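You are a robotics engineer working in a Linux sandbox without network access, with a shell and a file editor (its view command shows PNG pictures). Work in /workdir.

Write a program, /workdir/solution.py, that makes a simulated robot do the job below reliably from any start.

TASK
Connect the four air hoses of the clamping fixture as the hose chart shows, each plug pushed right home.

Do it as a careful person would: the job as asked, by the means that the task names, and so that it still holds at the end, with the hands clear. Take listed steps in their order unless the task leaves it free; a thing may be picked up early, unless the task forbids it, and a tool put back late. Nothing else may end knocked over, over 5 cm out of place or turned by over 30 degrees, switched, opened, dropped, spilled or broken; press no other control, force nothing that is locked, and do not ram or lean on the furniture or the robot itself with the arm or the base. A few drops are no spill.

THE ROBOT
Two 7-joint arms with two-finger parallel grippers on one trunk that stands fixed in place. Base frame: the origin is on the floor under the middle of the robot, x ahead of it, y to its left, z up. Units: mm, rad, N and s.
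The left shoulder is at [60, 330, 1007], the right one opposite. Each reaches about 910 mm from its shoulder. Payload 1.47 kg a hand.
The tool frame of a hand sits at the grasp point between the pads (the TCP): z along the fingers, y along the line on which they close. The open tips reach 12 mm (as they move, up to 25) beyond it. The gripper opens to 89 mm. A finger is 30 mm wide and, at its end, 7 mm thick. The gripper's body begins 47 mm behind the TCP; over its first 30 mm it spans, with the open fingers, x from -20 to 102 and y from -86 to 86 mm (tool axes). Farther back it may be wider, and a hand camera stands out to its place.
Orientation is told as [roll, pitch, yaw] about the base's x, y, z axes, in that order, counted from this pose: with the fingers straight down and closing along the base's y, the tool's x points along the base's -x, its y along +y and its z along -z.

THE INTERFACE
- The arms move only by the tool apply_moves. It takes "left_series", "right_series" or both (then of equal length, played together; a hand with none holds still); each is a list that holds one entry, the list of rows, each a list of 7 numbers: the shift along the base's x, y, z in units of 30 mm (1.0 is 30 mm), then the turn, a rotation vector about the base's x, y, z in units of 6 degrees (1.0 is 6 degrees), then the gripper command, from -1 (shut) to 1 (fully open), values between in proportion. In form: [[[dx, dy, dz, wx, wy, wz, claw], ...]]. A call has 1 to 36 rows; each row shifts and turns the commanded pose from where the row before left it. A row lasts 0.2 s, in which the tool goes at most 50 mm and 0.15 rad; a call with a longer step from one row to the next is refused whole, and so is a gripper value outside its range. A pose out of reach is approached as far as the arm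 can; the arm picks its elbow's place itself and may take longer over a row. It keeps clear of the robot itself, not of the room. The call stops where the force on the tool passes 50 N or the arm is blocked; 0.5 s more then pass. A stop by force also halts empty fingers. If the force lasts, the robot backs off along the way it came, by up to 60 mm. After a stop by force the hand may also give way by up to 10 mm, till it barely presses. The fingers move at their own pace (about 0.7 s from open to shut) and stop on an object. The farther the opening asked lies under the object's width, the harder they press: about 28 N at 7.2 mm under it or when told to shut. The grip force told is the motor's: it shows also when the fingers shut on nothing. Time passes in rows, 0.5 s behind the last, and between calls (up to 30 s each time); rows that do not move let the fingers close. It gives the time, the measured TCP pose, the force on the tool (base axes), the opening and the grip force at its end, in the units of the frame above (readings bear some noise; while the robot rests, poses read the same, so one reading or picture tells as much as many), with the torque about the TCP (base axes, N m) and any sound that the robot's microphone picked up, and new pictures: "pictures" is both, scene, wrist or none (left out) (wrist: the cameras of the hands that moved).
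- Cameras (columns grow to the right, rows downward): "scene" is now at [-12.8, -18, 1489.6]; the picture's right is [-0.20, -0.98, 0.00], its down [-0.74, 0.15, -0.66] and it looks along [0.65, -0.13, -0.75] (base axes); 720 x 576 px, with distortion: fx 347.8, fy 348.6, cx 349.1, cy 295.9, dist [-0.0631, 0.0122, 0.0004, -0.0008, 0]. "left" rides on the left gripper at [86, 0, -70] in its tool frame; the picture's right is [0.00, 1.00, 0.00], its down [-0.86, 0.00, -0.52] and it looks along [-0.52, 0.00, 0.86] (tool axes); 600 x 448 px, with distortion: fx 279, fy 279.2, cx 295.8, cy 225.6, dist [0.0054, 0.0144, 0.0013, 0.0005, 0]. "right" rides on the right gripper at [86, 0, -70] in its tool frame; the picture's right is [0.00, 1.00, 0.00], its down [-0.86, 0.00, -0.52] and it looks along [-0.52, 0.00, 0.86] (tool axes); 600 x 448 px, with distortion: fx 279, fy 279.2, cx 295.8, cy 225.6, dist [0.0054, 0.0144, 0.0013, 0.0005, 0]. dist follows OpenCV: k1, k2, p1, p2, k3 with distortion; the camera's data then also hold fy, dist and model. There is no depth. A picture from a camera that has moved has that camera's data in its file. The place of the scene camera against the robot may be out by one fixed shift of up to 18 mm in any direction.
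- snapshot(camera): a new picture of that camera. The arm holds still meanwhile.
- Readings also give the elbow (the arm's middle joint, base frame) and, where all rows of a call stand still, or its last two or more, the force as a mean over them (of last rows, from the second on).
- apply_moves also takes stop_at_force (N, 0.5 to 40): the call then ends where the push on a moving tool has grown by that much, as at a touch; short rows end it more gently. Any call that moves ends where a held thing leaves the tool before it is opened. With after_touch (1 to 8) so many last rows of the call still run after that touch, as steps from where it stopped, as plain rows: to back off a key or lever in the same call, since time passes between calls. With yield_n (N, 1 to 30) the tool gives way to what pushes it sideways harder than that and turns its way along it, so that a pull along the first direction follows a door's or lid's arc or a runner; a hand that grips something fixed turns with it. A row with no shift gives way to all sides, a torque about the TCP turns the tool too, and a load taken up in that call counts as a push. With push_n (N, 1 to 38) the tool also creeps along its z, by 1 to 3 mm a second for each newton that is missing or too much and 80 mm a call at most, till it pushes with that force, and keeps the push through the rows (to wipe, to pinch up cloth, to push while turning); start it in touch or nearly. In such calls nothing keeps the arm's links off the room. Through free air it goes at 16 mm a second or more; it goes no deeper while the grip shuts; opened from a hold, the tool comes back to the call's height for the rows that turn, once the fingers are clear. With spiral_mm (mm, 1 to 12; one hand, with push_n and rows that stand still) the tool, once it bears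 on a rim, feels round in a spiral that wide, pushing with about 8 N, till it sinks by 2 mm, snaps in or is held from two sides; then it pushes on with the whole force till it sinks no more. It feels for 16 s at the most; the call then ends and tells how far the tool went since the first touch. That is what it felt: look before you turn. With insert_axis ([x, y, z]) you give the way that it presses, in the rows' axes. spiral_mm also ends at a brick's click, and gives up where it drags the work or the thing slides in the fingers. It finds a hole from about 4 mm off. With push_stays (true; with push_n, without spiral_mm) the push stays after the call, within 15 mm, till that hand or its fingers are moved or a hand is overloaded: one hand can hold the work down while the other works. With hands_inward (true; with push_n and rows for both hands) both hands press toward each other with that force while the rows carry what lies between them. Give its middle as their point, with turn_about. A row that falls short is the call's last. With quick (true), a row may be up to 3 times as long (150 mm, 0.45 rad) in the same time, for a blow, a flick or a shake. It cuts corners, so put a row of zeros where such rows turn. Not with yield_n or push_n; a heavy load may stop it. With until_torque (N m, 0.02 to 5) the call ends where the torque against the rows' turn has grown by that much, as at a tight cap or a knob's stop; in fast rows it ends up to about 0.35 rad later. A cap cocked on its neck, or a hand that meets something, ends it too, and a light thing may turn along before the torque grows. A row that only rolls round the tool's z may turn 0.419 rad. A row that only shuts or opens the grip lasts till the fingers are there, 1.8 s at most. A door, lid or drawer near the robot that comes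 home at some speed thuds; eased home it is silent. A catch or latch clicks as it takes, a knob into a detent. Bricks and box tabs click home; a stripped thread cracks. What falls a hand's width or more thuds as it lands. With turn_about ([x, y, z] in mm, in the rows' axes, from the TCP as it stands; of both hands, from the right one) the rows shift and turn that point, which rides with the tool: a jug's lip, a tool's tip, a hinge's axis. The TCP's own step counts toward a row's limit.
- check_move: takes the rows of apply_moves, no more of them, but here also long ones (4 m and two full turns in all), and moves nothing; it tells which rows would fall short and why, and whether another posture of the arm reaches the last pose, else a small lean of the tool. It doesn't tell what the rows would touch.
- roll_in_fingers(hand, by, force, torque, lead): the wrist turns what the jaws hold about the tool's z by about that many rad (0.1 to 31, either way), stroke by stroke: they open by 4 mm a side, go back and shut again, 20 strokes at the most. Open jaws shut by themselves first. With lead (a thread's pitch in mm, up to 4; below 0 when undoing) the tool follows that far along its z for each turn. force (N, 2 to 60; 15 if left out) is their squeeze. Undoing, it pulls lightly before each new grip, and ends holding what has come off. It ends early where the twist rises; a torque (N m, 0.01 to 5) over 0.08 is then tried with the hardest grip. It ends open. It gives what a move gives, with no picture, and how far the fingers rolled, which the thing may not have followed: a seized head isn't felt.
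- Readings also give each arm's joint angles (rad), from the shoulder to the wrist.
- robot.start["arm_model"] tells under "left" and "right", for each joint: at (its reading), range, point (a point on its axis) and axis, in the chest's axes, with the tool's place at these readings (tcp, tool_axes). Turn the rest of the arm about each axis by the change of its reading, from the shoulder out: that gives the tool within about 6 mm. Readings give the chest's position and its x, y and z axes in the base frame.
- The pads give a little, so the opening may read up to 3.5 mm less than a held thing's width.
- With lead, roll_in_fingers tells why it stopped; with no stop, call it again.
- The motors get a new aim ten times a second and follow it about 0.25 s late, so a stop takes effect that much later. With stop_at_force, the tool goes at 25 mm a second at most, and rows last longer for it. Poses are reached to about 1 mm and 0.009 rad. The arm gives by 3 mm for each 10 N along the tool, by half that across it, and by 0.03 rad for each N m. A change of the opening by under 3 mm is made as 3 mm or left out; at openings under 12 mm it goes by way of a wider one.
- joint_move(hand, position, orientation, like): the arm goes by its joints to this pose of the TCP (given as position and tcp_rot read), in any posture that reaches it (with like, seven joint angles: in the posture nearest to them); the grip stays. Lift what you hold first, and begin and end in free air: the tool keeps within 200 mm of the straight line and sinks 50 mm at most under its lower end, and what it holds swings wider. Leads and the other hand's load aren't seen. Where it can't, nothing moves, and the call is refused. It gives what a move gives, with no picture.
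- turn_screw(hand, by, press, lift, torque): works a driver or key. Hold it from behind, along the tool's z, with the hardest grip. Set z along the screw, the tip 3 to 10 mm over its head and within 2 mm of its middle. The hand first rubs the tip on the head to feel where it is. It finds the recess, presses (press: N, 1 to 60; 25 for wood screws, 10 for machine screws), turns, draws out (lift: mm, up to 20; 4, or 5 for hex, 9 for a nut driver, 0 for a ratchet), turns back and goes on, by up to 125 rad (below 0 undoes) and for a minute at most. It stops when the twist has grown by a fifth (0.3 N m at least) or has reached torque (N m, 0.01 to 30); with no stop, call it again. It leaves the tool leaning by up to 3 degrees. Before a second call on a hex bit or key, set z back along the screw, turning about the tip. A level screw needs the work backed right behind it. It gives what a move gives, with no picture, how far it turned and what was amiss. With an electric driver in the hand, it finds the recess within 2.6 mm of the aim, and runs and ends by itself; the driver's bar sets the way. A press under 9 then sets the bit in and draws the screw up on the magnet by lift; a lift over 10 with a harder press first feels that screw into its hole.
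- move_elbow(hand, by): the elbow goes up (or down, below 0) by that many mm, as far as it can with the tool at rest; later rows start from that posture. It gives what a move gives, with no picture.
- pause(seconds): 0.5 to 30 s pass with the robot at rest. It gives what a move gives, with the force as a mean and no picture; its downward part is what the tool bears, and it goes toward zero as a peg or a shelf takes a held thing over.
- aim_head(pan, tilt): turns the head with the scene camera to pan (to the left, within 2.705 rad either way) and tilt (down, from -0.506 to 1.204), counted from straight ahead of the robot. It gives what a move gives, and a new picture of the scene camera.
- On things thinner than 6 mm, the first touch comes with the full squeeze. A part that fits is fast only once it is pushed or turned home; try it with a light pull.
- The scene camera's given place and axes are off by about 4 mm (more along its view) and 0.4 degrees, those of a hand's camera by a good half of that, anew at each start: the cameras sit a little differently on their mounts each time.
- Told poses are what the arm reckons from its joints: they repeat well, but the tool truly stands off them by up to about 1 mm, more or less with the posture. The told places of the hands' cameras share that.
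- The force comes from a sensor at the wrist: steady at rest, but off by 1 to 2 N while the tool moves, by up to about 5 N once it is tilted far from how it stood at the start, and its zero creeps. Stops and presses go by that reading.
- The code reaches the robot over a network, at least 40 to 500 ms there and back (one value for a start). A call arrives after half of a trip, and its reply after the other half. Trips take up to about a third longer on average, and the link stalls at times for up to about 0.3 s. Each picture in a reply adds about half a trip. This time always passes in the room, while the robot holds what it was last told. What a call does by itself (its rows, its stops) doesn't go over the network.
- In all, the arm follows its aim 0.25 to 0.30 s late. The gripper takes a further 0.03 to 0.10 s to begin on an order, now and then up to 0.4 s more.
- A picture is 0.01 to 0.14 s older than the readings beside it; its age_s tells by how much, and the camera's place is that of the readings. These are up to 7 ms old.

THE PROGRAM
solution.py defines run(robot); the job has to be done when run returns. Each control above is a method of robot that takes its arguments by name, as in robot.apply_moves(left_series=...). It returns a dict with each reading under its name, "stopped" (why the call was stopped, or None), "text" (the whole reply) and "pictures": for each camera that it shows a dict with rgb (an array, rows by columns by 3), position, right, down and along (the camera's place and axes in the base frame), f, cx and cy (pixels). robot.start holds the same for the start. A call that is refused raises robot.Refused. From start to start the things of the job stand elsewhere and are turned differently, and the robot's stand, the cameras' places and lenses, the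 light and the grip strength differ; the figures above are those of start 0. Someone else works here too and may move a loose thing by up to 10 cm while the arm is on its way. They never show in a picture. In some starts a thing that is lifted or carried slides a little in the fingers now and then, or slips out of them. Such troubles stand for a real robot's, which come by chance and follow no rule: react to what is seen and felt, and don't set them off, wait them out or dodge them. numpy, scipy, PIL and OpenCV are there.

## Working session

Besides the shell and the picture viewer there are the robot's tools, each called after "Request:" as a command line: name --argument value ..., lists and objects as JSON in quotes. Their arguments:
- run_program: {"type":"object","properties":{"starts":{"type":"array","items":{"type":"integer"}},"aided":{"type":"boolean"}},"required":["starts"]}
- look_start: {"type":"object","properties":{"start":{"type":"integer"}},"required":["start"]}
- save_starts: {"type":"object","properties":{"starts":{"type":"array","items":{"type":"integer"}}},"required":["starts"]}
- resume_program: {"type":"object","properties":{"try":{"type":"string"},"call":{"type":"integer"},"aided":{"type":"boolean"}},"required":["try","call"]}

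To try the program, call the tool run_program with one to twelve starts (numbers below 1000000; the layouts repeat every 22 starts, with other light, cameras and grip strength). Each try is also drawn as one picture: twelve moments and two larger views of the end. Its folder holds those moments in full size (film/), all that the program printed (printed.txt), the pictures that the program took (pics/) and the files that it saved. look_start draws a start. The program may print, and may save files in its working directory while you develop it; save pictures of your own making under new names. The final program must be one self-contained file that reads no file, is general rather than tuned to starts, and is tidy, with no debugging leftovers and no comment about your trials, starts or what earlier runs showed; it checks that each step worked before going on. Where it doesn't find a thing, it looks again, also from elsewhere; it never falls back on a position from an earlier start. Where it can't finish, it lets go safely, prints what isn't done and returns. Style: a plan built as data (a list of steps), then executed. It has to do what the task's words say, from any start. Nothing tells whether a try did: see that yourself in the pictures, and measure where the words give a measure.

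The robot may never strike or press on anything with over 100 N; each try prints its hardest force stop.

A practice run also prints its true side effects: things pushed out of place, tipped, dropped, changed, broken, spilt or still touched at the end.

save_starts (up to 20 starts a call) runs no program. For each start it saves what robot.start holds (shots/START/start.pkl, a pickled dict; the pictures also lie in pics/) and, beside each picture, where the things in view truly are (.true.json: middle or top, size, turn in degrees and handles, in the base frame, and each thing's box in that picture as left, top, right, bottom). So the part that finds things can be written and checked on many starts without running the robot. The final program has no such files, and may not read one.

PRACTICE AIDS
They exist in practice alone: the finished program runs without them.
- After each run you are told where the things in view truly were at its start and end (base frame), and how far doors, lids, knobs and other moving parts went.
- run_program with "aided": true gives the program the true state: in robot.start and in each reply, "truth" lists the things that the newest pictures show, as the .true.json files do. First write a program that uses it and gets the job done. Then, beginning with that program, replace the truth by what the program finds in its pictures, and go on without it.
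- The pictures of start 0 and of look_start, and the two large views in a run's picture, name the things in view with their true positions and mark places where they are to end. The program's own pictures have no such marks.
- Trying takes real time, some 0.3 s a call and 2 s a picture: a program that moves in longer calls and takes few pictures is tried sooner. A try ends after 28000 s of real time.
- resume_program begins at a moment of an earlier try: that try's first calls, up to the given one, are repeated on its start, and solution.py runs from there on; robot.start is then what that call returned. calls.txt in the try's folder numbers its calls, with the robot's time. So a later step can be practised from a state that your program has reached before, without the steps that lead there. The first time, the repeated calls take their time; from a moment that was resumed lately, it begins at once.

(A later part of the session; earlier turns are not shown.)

View /workdir/tmp/m.png

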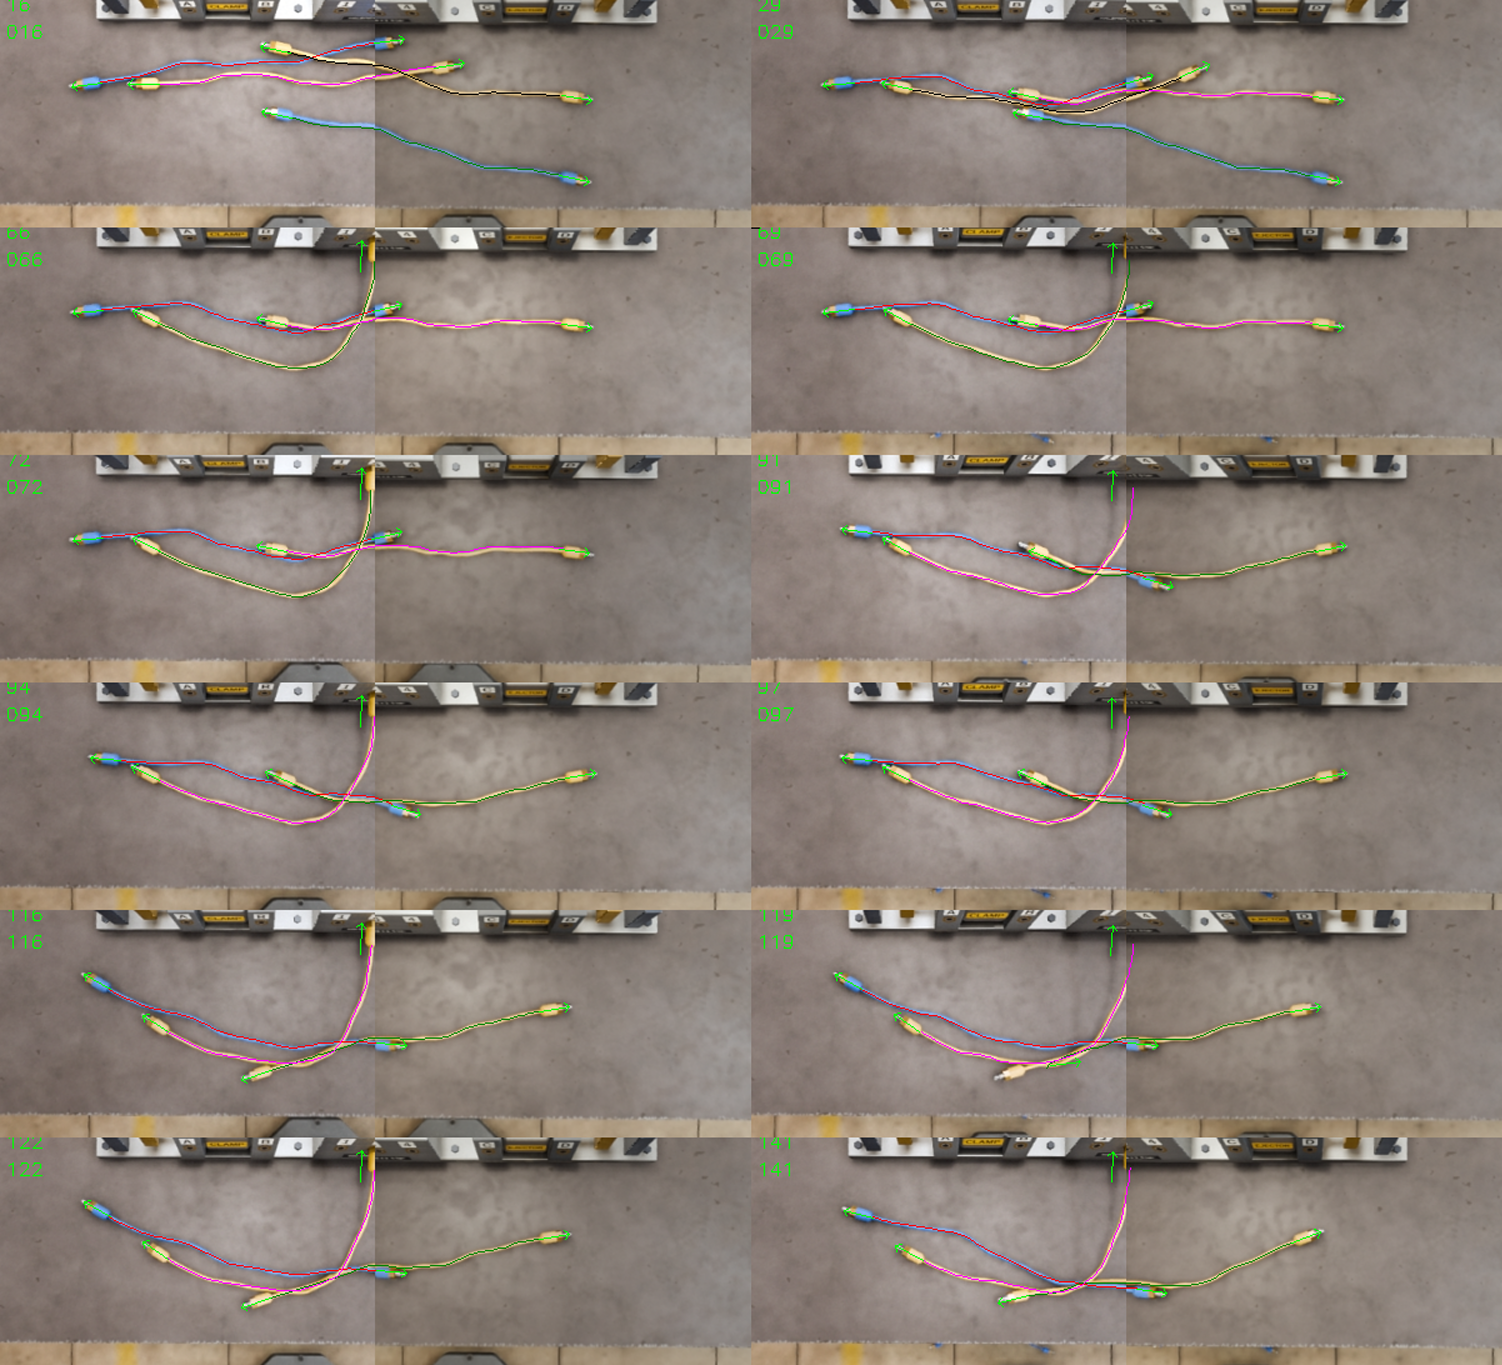

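```bash
cd /workdir; ls; wc -l src/*.py; cat dev/final.sh; cat dev/build.sh
```

```text
__pycache__
dev
pics
runs
shots
solution.py
src
src_v1
src_v2
src_v3
src_v4
src_v5
src_v6
start0
tmp
  118 src/a_geo.py
  145 src/b_fixture.py
  247 src/d_hoses.py
  164 src/h_hand.py
  571 src/m_job.py
   75 src/z_run.py
 1320 total
#!/bin/bash
# tidy build: no debugging lines, no wrap
cd /workdir
cat src/[a-y]_*.py src/z_run.py | grep -v '#DBG$' | python3 -c "
import sys,re
s=sys.stdin.read()
s=re.sub(r'\n+(# -{20,} [^\n]*)\n+', r'\n\n\n\1\n\n', s)
s=re.sub(r'(# -{20,} [^\n]*)\n\n(?=@|def |class )', r'\1\n\n', s)
open('solution.py','w').write(s.rstrip()+'\n')"
python3 -m py_compile solution.py && python3 -m pyflakes solution.py 2>/dev/null
#!/bin/bash
# usage: build.sh [experiment.py]
cd /workdir
cat src/[a-y]_*.py ${1:-src/z_run.py} dev/wrap.py > solution.py
python3 -m py_compile solution.py
```

```bash
cd /workdir; cat src/a_geo.py src/h_hand.py src/z_run.py
```

```text
"""Connects the four air hoses of the clamping fixture as the hose chart shows.

Units are mm, N and degrees.  A hand's pose is (x, y, z, heading, lean, roll): the
heading is the way in which the camera side of the hand points, the lean tips the
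fingers toward that side, and the roll turns the hand about the heading.
"""
from contextlib import suppress
from dataclasses import dataclass, replace
from itertools import combinations, cycle, permutations, product
from typing import Callable

import cv2
import numpy as np
from scipy import ndimage, optimize, spatial
from scipy.spatial.transform import Rotation

# The fixture, from the middle of its row of ports: places to the left, heights.
PORTS = {"A": 262.0, "B": 166.0, "1": 66.0, "2": 22.0,
         "3": -22.0, "4": -66.0, "C": -166.0, "D": -262.0}
PORT_HEIGHT = 47.2
LABEL_RISE = 20.5
TABLE_EDGE = -262.0  # the depth of the table's near edge

UP = np.array([0.0, 0.0, 1.0])


class Setback(Exception):
    """A step did not work out; it may be tried again."""


# ------------------------------------------------------------------ geometry

def ahead(heading):
    angle = np.radians(heading)
    return np.stack([np.cos(angle), np.sin(angle), np.zeros_like(angle)], axis=-1)


def level_axes(heading):
    return np.array([ahead(heading), ahead(heading + 90), UP])


def wrap(angle):
    return (angle + 180.0) % 360.0 - 180.0


def attitude(heading, lean, roll):
    turn = Rotation.from_euler("ZXY", [heading, roll, -lean], degrees=True)
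    return turn.as_matrix() @ np.diag([1.0, -1.0, -1.0])


class Picture:
    def __init__(self, data):
        self.rgb = np.asarray(data["rgb"], np.float32)
        self.grey = self.rgb.mean(axis=2)
        red, blue = self.rgb[..., 0], self.rgb[..., 2]
        self.tint = (red - blue) / (red + blue + 20)
        self.colourful = np.minimum(np.abs(self.tint), 0.25)
        self.position = np.array(data["position"], float)
        u, _, vt = np.linalg.svd(np.array([data["right"], data["down"], data["along"]], float))
        self.axes = u @ vt
        self.focal = np.array([data["f"], data.get("fy", data["f"])], float)
        self.centre = np.array([data["cx"], data["cy"]], float)
        self.distortion = np.array(data.get("dist", np.zeros(5)), float)

    def project(self, points):
        local = (points - self.position) @ self.axes.T
        x, y = np.moveaxis(local[..., :2] / np.maximum(local[..., 2:], 1e-3), -1, 0)
        k1, k2, p1, p2, k3 = self.distortion
        r = np.minimum(x * x + y * y, 4.0)
        gain = 1 + r * (k1 + r * (k2 + r * k3))
        bent = np.stack([x * gain + 2 * p1 * x * y + p2 * (r + 2 * x * x),
                         y * gain + 2 * p2 * x * y + p1 * (r + 2 * y * y)], axis=-1)
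        return bent * self.focal + self.centre

    def sample(self, layer, points):
        """Values of an image layer at a 2-D grid of points; NaN outside the picture."""
        pixels = np.clip(self.project(points), -9, 9999).astype(np.float32)
        return cv2.remap(layer, pixels[..., 0], pixels[..., 1], cv2.INTER_LINEAR,
                         borderValue=(np.nan,) * 3)


def grid(origin, row_way, rows, column_way, columns):
    return origin + rows[:, None, None] * row_way + columns[None, :, None] * column_way


def span(low, high, step):
    return np.arange(low, high + step / 2, step)


def distances(points, others):
    """Level distance from each point to the nearest of the others."""
    if not len(others):
        return np.full(len(points), np.inf)
    return spatial.cKDTree(np.array(others)[:, :2]).query(np.array(points)[:, :2])[0]


def inside(value, low, high, blur):
    """1 between low and high, 0 outside, with soft edges."""
    return np.clip(np.minimum(value - low, high - value) / blur + 0.5, 0, 1)


def likeness(seen, model):
    """Correlation of two arrays over the entries that are in view."""
    known = np.isfinite(seen)
    if known.mean() < 0.7:
        return 0.0
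    a, b = seen[known] - seen[known].mean(), model[known] - model[known].mean()
    return float(a @ b / np.sqrt((a @ a) * (b @ b) + 1e-6))


def climb(score, start, steps):
    """The nearby arguments that give the highest score, and that score."""
    start = np.array(start, float)
    simplex = np.vstack([start, start + np.diag(steps)])
    best = optimize.minimize(lambda x: -score(x), start, method="Nelder-Mead",
                             options={"initial_simplex": simplex, "xatol": 0.03, "fatol": 1e-3})
    return best.x, -best.fun


# ------------------------------------------------------------------ the hands

# The hand, in its own axes.
FINGER_REACH, FINGER_HALF_WIDTH, FINGER_TIP = 25.2, 15.0, 7.0
OPEN = 88.8
OPEN_TIP = np.array([15.5, OPEN / 2, 9.7])
OPEN_TIP_EDGES = np.array([[(0, -7.0, -12.0), (0, -1.6, -2.0)], [(0, 1.8, 0.3), (0, 6.6, 0.3)],
                           [(0, 7.3, -0.6), (0, 7.3, -8.0)]])


def low_pose(corner, heading, lean):
    """The pose that puts the lowest corner of the finger tips at a point."""
    tilt = attitude(heading, lean, 0)
    return np.r_[corner - tilt @ [-FINGER_HALF_WIDTH, 0, FINGER_REACH], heading, lean, 0]


def shifted(pose, shift):
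    return np.r_[pose[:3] + shift, pose[3:]]


def outline(pose, gap):
    """Points that stand out on the hand: finger tips, knuckles, body and camera."""
    finger = [(FINGER_TIP, FINGER_REACH), (14.5, 16), (14.5, -18), (33, -28), (52, -38)]
    points = [(x, gap / 2 + y, z) for y, z in finger for x in (-15, 15)]
    points += [(-28, 52, -47), (28, 52, -47), (102, 20, -52)]
    points += [(x, -y, z) for x, y, z in points]
    return pose[:3] + np.array(points) @ attitude(*pose[3:]).T


class Hand:
    def __init__(self, robot, name):
        self.robot, self.name = robot, name
        self.side = 1 if name == "left" else -1
        self.claw = 1.0
        self.camera_errors = []
        self.gripped_at = None
        self.snapped = False
        self.take(robot.start)

    def take(self, reply):
        """Keeps the readings of a reply."""
        def reading(key):
            return np.array(reply[f"{self.name}_{key}"], float)

        turn = Rotation.from_euler("xyz", reading("tcp_rot")) * Rotation.from_euler("z", np.pi)
        heading, roll, pitch = turn.as_euler("ZXY", degrees=True)
        wrist = self.side * np.degrees(reading("joint angles")[6])
        self.pose = np.r_[reading("position"), wrist + wrap(heading - wrist), -pitch, roll]
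        self.force = np.array(reply.get(f"{self.name}_mean force", reading("contact_force")), float)
        self.gap = float(reading("finger_gap"))
        self.stopped = reply.get("stopped")
        self.snapped |= "snap" in str(reply.get("heard", ""))

    @property
    def position(self):
        return self.pose[:3]

    def rows(self, poses, stride, turn):
        """Rows that lead from the present pose through the given ones."""
        rows, here = [], self.pose
        for goal in np.array(poses, float):
            change = goal - here
            count = max(np.linalg.norm(change[:3]) / stride, np.linalg.norm(change[3:]) / turn, 1)
            way = np.linspace(here, goal, int(np.ceil(count)) + 1)
            for a, b in zip(way, way[1:]):
                twist = Rotation.from_matrix(attitude(*b[3:]) @ attitude(*a[3:]).T)
                rows.append(self.row(b[:3] - a[:3], twist.as_rotvec(degrees=True)))
            here = goal
        return rows

    def row(self, shift=(0, 0, 0), twist=(0, 0, 0)):
        return [*(float(s) / 30 for s in shift), *(float(t) / 6 for t in twist), self.claw]

    def play(self, rows, **options):
        return play({self: rows}, **options)

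    def move(self, *poses, stride=35.0, turn=7.0, **options):
        """Moves through the poses; tells whether the hand got to the last one."""
        return self.play(self.rows(poses, stride, turn), **options)

    def go(self, pose, stride=35.0):
        go({self: pose}, stride)

    def settle(self):
        self.play([self.row()] * 3)

    def set_gap(self, gap):
        self.claw = float(np.clip(2 * gap / OPEN - 1, -1, 1))
        self.gripped_at = self.pose if gap == 0 else None
        if not self.play([self.row()] * 2):
            self.settle()

    @property
    def holding(self):
        return self.gripped_at is not None and self.gap > 2

    def facing(self, pose):
        """The same pose with its heading as near as may be to the middle of the wrist's range."""
        along_arm = np.degrees(np.arctan2(pose[1] - 330 * self.side, pose[0] - 60))
        twist = wrap(pose[3] - along_arm)
        return np.r_[pose[:3], along_arm + twist, pose[4:]], abs(twist)

    def reaches(self, *poses):
        poses, twists = zip(*map(self.facing, poses))
        if max(twists) > 145:
            return False
        reply = self.robot.check_move(**{f"{self.name}_series": [self.rows(poses, 250, 60)]})
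        return not reply.get(f"{self.name} hand would fall short")

    def look(self):
        picture = Picture(self.robot.snapshot(camera=self.name)["pictures"][self.name])
        if self.gap > OPEN - 1 and len(self.camera_errors) < 5:
            self.gauge_camera(picture)
        if not self.camera_errors:
            raise Setback(f"the {self.name} camera does not show its fingers")
        picture.position += attitude(*self.pose[3:]) @ np.median(self.camera_errors, axis=0)
        return picture

    def gauge_camera(self, picture):
        """Finds how far the camera sits off its mount, from where it shows the open finger tips."""
        axes, light = attitude(*self.pose[3:]).T, np.log(picture.grey + 10)
        starts, ends = OPEN_TIP_EDGES.transpose(1, 0, 2)
        outward = np.cross([1, 0, 0], ends - starts) / np.linalg.norm(ends - starts, axis=1)[:, None]
        edge = OPEN_TIP + np.linspace(starts, ends, 10)

        def contrast(errors, width):
            inner, outer = (np.vstack([side, side * [1, -1, 1]]).reshape(-1, 3)
                            for side in (edge - width * outward, edge + width * outward))
            origins = self.position - (np.atleast_2d(errors) @ axes)[:, None]
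            return np.nan_to_num(picture.sample(light, origins + outer @ axes)
                                 - picture.sample(light, origins + inner @ axes))

        errors = np.array(list(product(span(-10, 10, 1), span(-8, 8, 1), span(-10, 10, 1))))
        guess = errors[np.minimum(contrast(errors, 1.0), 0.5).mean(axis=1).argmax()]
        error, _ = climb(lambda error: contrast(error, 0.45).mean(), guess, [0.7, 0.7, 0.7])
        if np.mean(contrast(error, 1.0) > 0.15) > 0.88:
            self.camera_errors.append(error)
        say("cam", self.name, error, np.mean(contrast(error, 1.0) > 0.15))  #DBG


def play(rows_of, **options):
    """Plays rows for one hand or for both; tells whether they ran to their end."""
    robot, count = next(iter(rows_of)).robot, max(map(len, rows_of.values()))
    for first in range(0, count, 36):
        series = {f"{hand.name}_series": [(rows + [hand.row()] * count)[first:min(first + 36, count)]]
                  for hand, rows in rows_of.items()}
        reply = robot.apply_moves(**series, **options)
        for hand in rows_of:
            hand.take(reply)
        if reply.get("stopped"):
            return False
    return True


def go(pose_of, stride=35.0):
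    """Moves one hand or both through free air; a hose that slides off them doesn't end it."""
    for _ in range(3):
        if play({hand: hand.rows([pose], stride, 7.0) for hand, pose in pose_of.items()}):
            return
        reason = next(iter(pose_of)).stopped
        if "held thing" not in reason:
            break
    raise Setback(f"a move {reason}")


# ------------------------------------------------------------------ the plan

ROUNDS = 2


@dataclass(eq=False)
class Step:
    title: str
    action: Callable
    arguments: tuple = ()
    rank: Callable = lambda *arguments: 0
    attempts: int = 4


def preparation(job):
    return [Step("find the fixture and read the chart", job.locate),
            Step("feel the table", job.feel_table)]


def plan(job):
    """Stages of steps: the valve ends, out of the crowded middle, go first; short loops before long."""
    loops = sorted(job.chart, key=lambda line: abs(PORTS[line[0]] - PORTS[line[1]]))
    valve_ends = [(port, colour) for port, _, colour in job.chart]
    cylinder_ends = [(port, colour) for _, port, colour in loops]
    return [
        [Step(f"make room for plug {port}", job.clear_front, (port,), job.remoteness)
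         for port, _ in valve_ends],
        [Step(f"{colour} plug into port {port}", job.connect, (port,), job.remoteness, attempts=8)
         for port, colour in valve_ends],
        [Step(f"make room for plug {port}", job.clear_front, (port,), job.remoteness)
         for port, _ in cylinder_ends],
        [Step(f"{colour} plug into port {port}", job.connect, (port,), attempts=8)
         for port, colour in cylinder_ends],
        [Step("check the hoses against the chart", job.check, attempts=2)],
    ]


def carry_out(job, robot, steps):
    """Runs the steps, by rank, and puts off those that keep failing; tells whether all of them worked."""
    failures = {step: 0 for step in steps}
    complete = True
    while failures:
        step = next(iter(failures))
        try:
            step = min(failures, key=lambda s: (failures[s] // 3, s.rank(*s.arguments)))
            step.action(failures[step], *step.arguments)
            print(f"{step.title}: done")
            del failures[step]
        except (Setback, robot.Refused) as setback:
            print(f"{step.title}: {setback}")
            with suppress(Setback, robot.Refused):
                job.let_go()
            failures[step] += 1
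            if failures[step] == step.attempts:
                complete = False
                del failures[step]
    return complete


def run(robot):
    job = Job(robot)
    if all(carry_out(job, robot, [step]) for step in preparation(job)):
        for _ in range(ROUNDS):
            for stage in plan(job):
                carry_out(job, robot, stage)
            if job.connected == job.chart:
                break
    carry_out(job, robot, [Step("take the hands clear", job.withdraw)])
    if job.chart is None:
        print("Not done: no hose is connected.")
    for first, second, colour in job.chart or []:
        if (first, second, colour) not in job.connected:
            print(f"Not done: the {colour} hose from {first} to {second}.")
```

```bash
cd /workdir; sed -n 1,300p src/m_job.py
```

```text
# ------------------------------------------------------------------ the job

LEAN = 20.0            # of the fingers toward a plug's tip
GRIP_CORNER = -25.0    # the place of the fingers' lowest corner along a plug
FINGER_ROOM = 17.5     # what the fingers need beside a plug, from its axis
HOVER = 115.0          # height of the finger tips that clears everything on the table
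STAND_OFF = 50.0       # of a plug's tip from its port, for the look at both
PLUG_ENTRY = PLUG_TIP - PLUG_SHOULDER
PAST_RIM = 2.8         # a tip that gets this deep is in the bore
RIM_FORCE, WIGGLE_FORCE, HOME_FORCE = 16.0, 26.0, 40.0
WIGGLE = [(0, 2), (1.5, 1), (1.5, -1), (0, -2), (-1.5, -1), (-1.5, 1), (0, 0)]  # to the left, up
BORE_SEARCH = [(0, 0), (0, 2.5), (0, -2.5), (0, 5), (2.5, 0), (-2.5, 0), (0, -5), (0, 7.5)]
HAUL = [(-200, 0, 100), (-110, 0, 195), (-110, 0.55, 175), (-110, 1, 100), (-115, 1, 40)]
VIEWPOINTS = [(-220, 200), (-250, 260), (-200, 160), (-235, 310)]


class Job:
    def __init__(self, robot):
        self.hands = [Hand(robot, "left"), Hand(robot, "right")]
        self.fixture = None
        self.chart = None
        self.views, self.plugs = [], []
        self.touched = True
        self.viewpoint = 0
        self.grips = []
        self.home = set()
        self.connected = []

    # ---- looking

    def locate(self, attempt):
        """Finds the fixture and reads the chart."""
        back, out = [(0, 0), (70, -20), (40, 70), (-20, 40)][attempt % 4]
        go({hand: [500 - back, hand.side * (150 + out), 1000, -180 * hand.side, -48, 0]
            for hand in self.hands})
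        pictures = [hand.look() for hand in self.hands]
        self.fixture = find_fixture(pictures)
        self.chart = read_chart(pictures, self.fixture)
        say(self.fixture, self.chart)  #DBG
        go({hand: [430, hand.side * 300, 1050, -180 * hand.side, 0, 0] for hand in self.hands})
        self.park(*self.hands)

    def feel_table(self, attempt):
        """Gauges the table's height by touch, on a bare spot."""
        fixture, hand = self.fixture, self.hands[attempt % 2]
        side = hand.side * (230 - 80 * (attempt // 2))
        hand.set_gap(0)
        hand.go(low_pose(fixture.over_table(-200, side, HOVER), fixture.heading, LEAN))
        view = TableView(hand.look(), fixture)
        spots = view.plane(0, span(-200, -80, 5), side + span(-100, 100, 5)).reshape(-1, 3)
        room = distances(spots, view.clutter())
        if room.max() < 25:
            raise Setback("no bare spot on the table")
        height = self.touch_down(hand, low_pose(spots[room.argmax()], fixture.heading, LEAN), slack=12)
        if height is None:
            raise Setback("the fingers did not feel the table")
        fixture.middle[2] += height
        say("table", fixture.table)  #DBG
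        self.lift_off(hand)

    def survey(self):
        """All plugs and hoses; looks anew if any was touched, and from elsewhere if need be."""
        if self.touched:
            sightings = []
            for _ in range(3):
                depth, side = VIEWPOINTS[self.viewpoint % len(VIEWPOINTS)]
                for hand in self.hands:
                    hand.claw = 1.0
                go({hand: np.r_[self.fixture.over_table(depth, hand.side * side, 360),
                                self.fixture.heading, LEAN, 0] for hand in self.hands})
                self.views = [TableView(hand.look(), self.fixture) for hand in self.hands]
                sightings.append(find_plugs(self.views, self.plugs))
                note_survey(self, self.views, sightings[-1])  #DBG
                if count_linked(sightings[-1]) == len(PORTS):
                    break
                self.viewpoint += 1
            self.plugs, self.touched = max(reversed(sightings), key=count_linked), False
        return self.plugs

    def plug_for(self, port):
        """The plug that is in this port or is to go into it."""
        plugs = self.survey()
        seated = {plug.port: plug for plug in plugs if plug.port}
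        if port in seated:
            return seated[port]
        first, second, colour = next(line for line in self.chart if port in line[:2])
        partner = seated.get(second if port == first else first)
        loose = [p for p in plugs if p.colour == colour and not p.port]
        if partner:
            only_one = sum(p.colour == colour for p in seated.values()) == 3
            for plug in loose:
                if plug.other.port == partner.port or only_one:
                    return plug
            raise Setback(f"the hose from port {partner.port} shows no free end")
        lines = [line[:2] for line in self.chart
                 if line[2] == colour and not any(name in seated for name in line[:2])]
        loose = [p for p in loose if not p.other.port]
        count = min(len(lines), len(loose) // 2)
        choices = [{name: end for line, plug in zip(served, ends)
                    for name, end in zip(line, (plug, plug.other))}
                   for served in combinations(lines, count) for ends in permutations(loose, count)
                   if not any(plug.other in ends for plug in ends)]
        choice = min(choices, key=lambda choice: sum(
            np.sum((plug.centre - self.fixture.port(name)) ** 2) for name, plug in choice.items()))
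        if port not in choice:
            raise Setback(f"a loose {colour} hose is not in view")
        return choice[port]

    # ---- moving

    def park(self, *hands):
        go({hand: [400, hand.side * 470, 1050, 0, LEAN, 0] for hand in hands})

    def choose_hand(self, *poses):
        """The hand that suits these poses, with the other one out of its way."""
        side = np.mean([pose[1] for pose in poses])
        for hand, other in sorted(permutations(self.hands), key=lambda pair: -pair[0].side * side):
            self.park(other)
            if hand.reaches(shifted(poses[0], HOVER * UP), *poses):
                return hand
        return None

    def touch_down(self, hand, pose, slack=3.5):
        """Lowers the finger tips to the table; tells how far above the pose they felt it."""
        self.touched = True
        hand.go(shifted(pose, HOVER * UP))
        hand.go(shifted(pose, (18 + slack) * UP), stride=25)
        for force in (3, 6):
            if hand.move(shifted(pose, -(2 + slack) * UP), stride=2.5, stop_at_force=force):
                hand.go(shifted(pose, 0.8 * UP))
                say("touch none")  #DBG
                return None
            height = hand.position[2] - pose[2]
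            say("touch", height)  #DBG
            if height < slack:
                hand.go(shifted(pose, (height + 0.8 * (height < HOSE_RADIUS)) * UP))
                return height
        self.spread(hand, hand.gap + 20)  # shoves it aside
        raise Setback("the fingers came down on something")

    def spread(self, hand, gap):
        if not self.fixture.in_the_way(outline(hand.pose, gap)):
            hand.set_gap(gap)

    def lay_down(self, hand, pose):
        """Sets a plug on the table and opens wide just over it, so that nothing clings."""
        hand.move(pose, stride=4, stop_at_force=4)
        hand.set_gap(hand.gap + 10)
        hand.go(shifted(hand.pose, 18 * UP))
        self.spread(hand, 55)

    def lift_off(self, hand):
        rise = self.fixture.table + HOVER + 30 - hand.position[2]
        if rise > 1:
            hand.go(shifted(hand.pose, rise * UP), stride=20)

    def carry(self, hand, *poses):
        """Moves what is held, minding a hose that snags and a plug that slips out."""
        width = hand.gap
        if not hand.move(*poses, stride=10, turn=5, stop_at_force=12) or hand.gap < width - 3:
            say("carry", hand.stopped, hand.gap, hand.force)  #DBG
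            hand.settle()
            raise Setback("the hose caught" if hand.holding else "the hose slipped out of the fingers")

    def let_go(self):
        """Lays what is held back where it was taken, and raises both hands."""
        self.touched = True
        for hand in self.hands:
            if hand.holding:
                depth = self.fixture.local(hand.position)[0]
                away = shifted(hand.pose, min(-100 - depth, 0) * self.fixture.inward)
                if hand.move(away, stride=5, stop_at_force=20):
                    hand.move(shifted(hand.gripped_at, 45 * UP), stride=10, turn=5, stop_at_force=12)
                    self.lay_down(hand, np.r_[hand.position[:2], hand.gripped_at[2], hand.pose[3:]])
                else:
                    hand.set_gap(hand.gap + 10)
            if self.fixture:
                self.lift_off(hand)

    # ---- making a plug free to be gripped

    def grip_pose(self, plug):
        corner = plug.point(GRIP_CORNER)
        return low_pose(np.r_[corner[:2], self.fixture.table], plug.heading, LEAN)

    def near_fixture(self, plug):
        return self.fixture.in_the_way(outline(self.grip_pose(plug), 28))

    def finger_room(self, plug):
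        """How far from the plug's axis the outsides of the fingers may come down."""
        a, b, _ = plug.local(plug.view.clutter(plug)).T
        limits = [np.abs(b[(a > GRIP_CORNER - 4) & (a < -6) & (np.abs(b) > 8)]), [99]]
        flanks = b[(a > -6) & (a < 10) & (np.abs(b) < 15)]
        over_tip = (a > PLUG_SHOULDER) & (a < 30) & (np.abs(b) < 12)
        if over_tip.sum() > 20 or (np.any(flanks > 8) and np.any(flanks < -8)):
            return 0  # a hose lies on it and would be carried along
        points, radii = self.neighbours(plug)
        a, b, _ = plug.local(points).T
        limits.append((np.abs(b) - 1.7 * radii)[(a > GRIP_CORNER - 12) & (a < 8)])
        return np.concatenate(limits).min()

    def tries(self, point):
        """How often the fingers have reached for this spot already."""
        return sum(np.linalg.norm(spot - point) < 8 for spot in self.grips)

    def lies_free(self, plug):
        return (not self.near_fixture(plug) and self.finger_room(plug) >= FINGER_ROOM
                and self.tries(plug.point(GRIP_CORNER)) < 2)

    def remoteness(self, port):
        """Plugs near the fixture go first, so that no hose is carried over or hooked round them."""
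        try:
            plug = self.plug_for(port)
        except Setback:
            return 400
        return -self.fixture.local(plug.centre)[0] + 40 * (not plug.port and not self.lies_free(plug))

    def neighbours(self, plug):
        """Points along the other lying plugs, each with the radius there."""
        along = span(PLUG_REAR, PLUG_TIP, 2)
        others = [p for p in self.plugs if not p.port
                  and (p.colour != plug.colour or np.linalg.norm(p.centre - plug.centre) > 13)]
        points = np.reshape([other.point(along) for other in others], (-1, 3))
        return points, np.tile(plug_radius(along), len(others))

    def look_closely(self, hand, plug, heading):
        """The plug as seen from straight above."""
        corner = plug.centre - 63 * ahead(heading) + (HOVER - PLUG_RADIUS) * UP
        hand.go(hand.facing(low_pose(corner, heading, LEAN))[0])
        seen = TableView(hand.look(), self.fixture).fit_plug(plug.colour, plug.centre, plug.heading)
        note_pick(self, plug, seen, self.finger_room(seen))  #DBG
        if (seen.match < 0.62 or np.linalg.norm(seen.centre - plug.centre) > 13
                or abs(wrap(seen.heading - plug.heading)) > 25):
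            self.viewpoint += 1
            raise Setback("the plug is not where it was seen")
        return seen

    def pinch_pose(self, plug, along, turn):
        """Upright fingers round a plug: so they grip it even where they stand on other hoses."""
        corner = plug.point(along) - FINGER_HALF_WIDTH * ahead(plug.heading + turn)
        return low_pose(np.r_[corner[:2], self.fixture.table], plug.heading + turn, 0)

    def find_holds(self, plug):
        """The ways to pinch a plug: how crowded each is, its place along the plug, the hand's turn."""
        points, radii = self.neighbours(plug)
        hose_a, hose_b, _ = plug.local(plug.view.clutter(plug)).T
        plug_a, plug_b, _ = plug.local(points).T

        def crowding(along):
            radius, beside = plug_radius(along - FINGER_HALF_WIDTH), np.abs(hose_a - along) < 18
            flanks = [np.sum(beside & (np.abs(hose_b - side * (radius + 5)) < 3)) for side in (-1, 1)]
            room = np.min((np.abs(plug_b) - radii)[np.abs(plug_a - along) < 17], initial=25)
            lack = FINGER_ROOM - PLUG_RADIUS + radius - room
            return (3 * max(lack, 0) - room + min(flanks) / 2 + sum(flanks) / 20
                    + abs(along + 7) / 8 - 1.5 * radius + 15 * self.tries(plug.point(along)))

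        return [(crowding(along) + abs(wrap(plug.heading + turn - self.fixture.heading)) / 90, along, turn)
                for along, turn in product((-24, -16, -7, 2, 10, 16, 26), (0, 180))
                if not self.fixture.in_the_way(outline(self.pinch_pose(plug, along, turn), 28))]

    def find_place(self, plug, port):
        """The plug as it would lie with room round it, after a short move that trails its hose."""
        fixture, (points, _) = self.fixture, self.neighbours(plug)
        ways, fars, turns = np.array(list(product(
            span(0, 340, 20), (30, 50, 75, 105, 140), span(-90, 90, 30)))).T
        centres, headings = plug.centre + fars[:, None] * ahead(ways), plug.heading + turns
        bodies = centres + span(-26, PLUG_TIP, 8)[:, None, None] * ahead(headings)
        room = np.minimum(distances(bodies.reshape(-1, 3), plug.view.clutter(plug, with_hose=True)),
                          distances(bodies.reshape(-1, 3), points) - 14)
        depths, sides, _ = np.moveaxis(fixture.local(bodies), -1, 0)
        trail = bodies[0] - plug.hose[15]
        slack = np.linalg.norm(plug.hose[0] - plug.hose[15]) - np.linalg.norm(trail, axis=1)
        askew = wrap(headings - np.degrees(np.arctan2(trail[:, 1], trail[:, 0])))
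        worth = (np.minimum(room.reshape(depths.shape).min(axis=0), 30) - fars / 15
                 - np.maximum(slack, 0) / 4 - np.abs(askew) / 12
                 - np.maximum(np.abs(wrap(headings - fixture.heading)) - 110, 0)
                 - np.maximum(np.abs(sides[0] - PORTS[port]) - 220, 0) / 10
                 - np.maximum(TABLE_EDGE + 55 - depths.min(axis=0), 0) / 6)
        allowed = np.all((depths > TABLE_EDGE + 22) & (depths < -82) & (np.abs(sides) < 500), axis=0)
        if plug.other.port:
            allowed &= np.linalg.norm(bodies[0] - plug.hose[-1], axis=1) < HOSE_LENGTH - 60
        if not allowed.any():
            raise Setback("no room to lay the plug down")
        best = np.where(allowed, worth, -np.inf).argmax()
        say("place", fixture.local(centres[best])[:2], headings[best], fars[best], worth[best])  #DBG
        return replace(plug, centre=centres[best], heading=headings[best])

    def relay(self, wanted, port):
        """Pinches a plug, or a handier one that crowds it, and lays it where it has room."""
        holds = [(crowding + 8 * (plug is not wanted), plug, hold)
                 for plug in self.plugs if not plug.port and plug.distance(wanted) < 45
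                 for crowding, *hold in self.find_holds(plug)]
        for _, plug, hold in sorted(holds, key=lambda hold: hold[0])[:6]:
            laid = self.find_place(plug, port)
            if hand := self.choose_hand(self.pinch_pose(plug, *hold), self.pinch_pose(laid, *hold)):
                break
        else:
            raise Setback("the plug is out of reach")
        say("relay", hand.name, hold, plug is wanted)  #DBG
```

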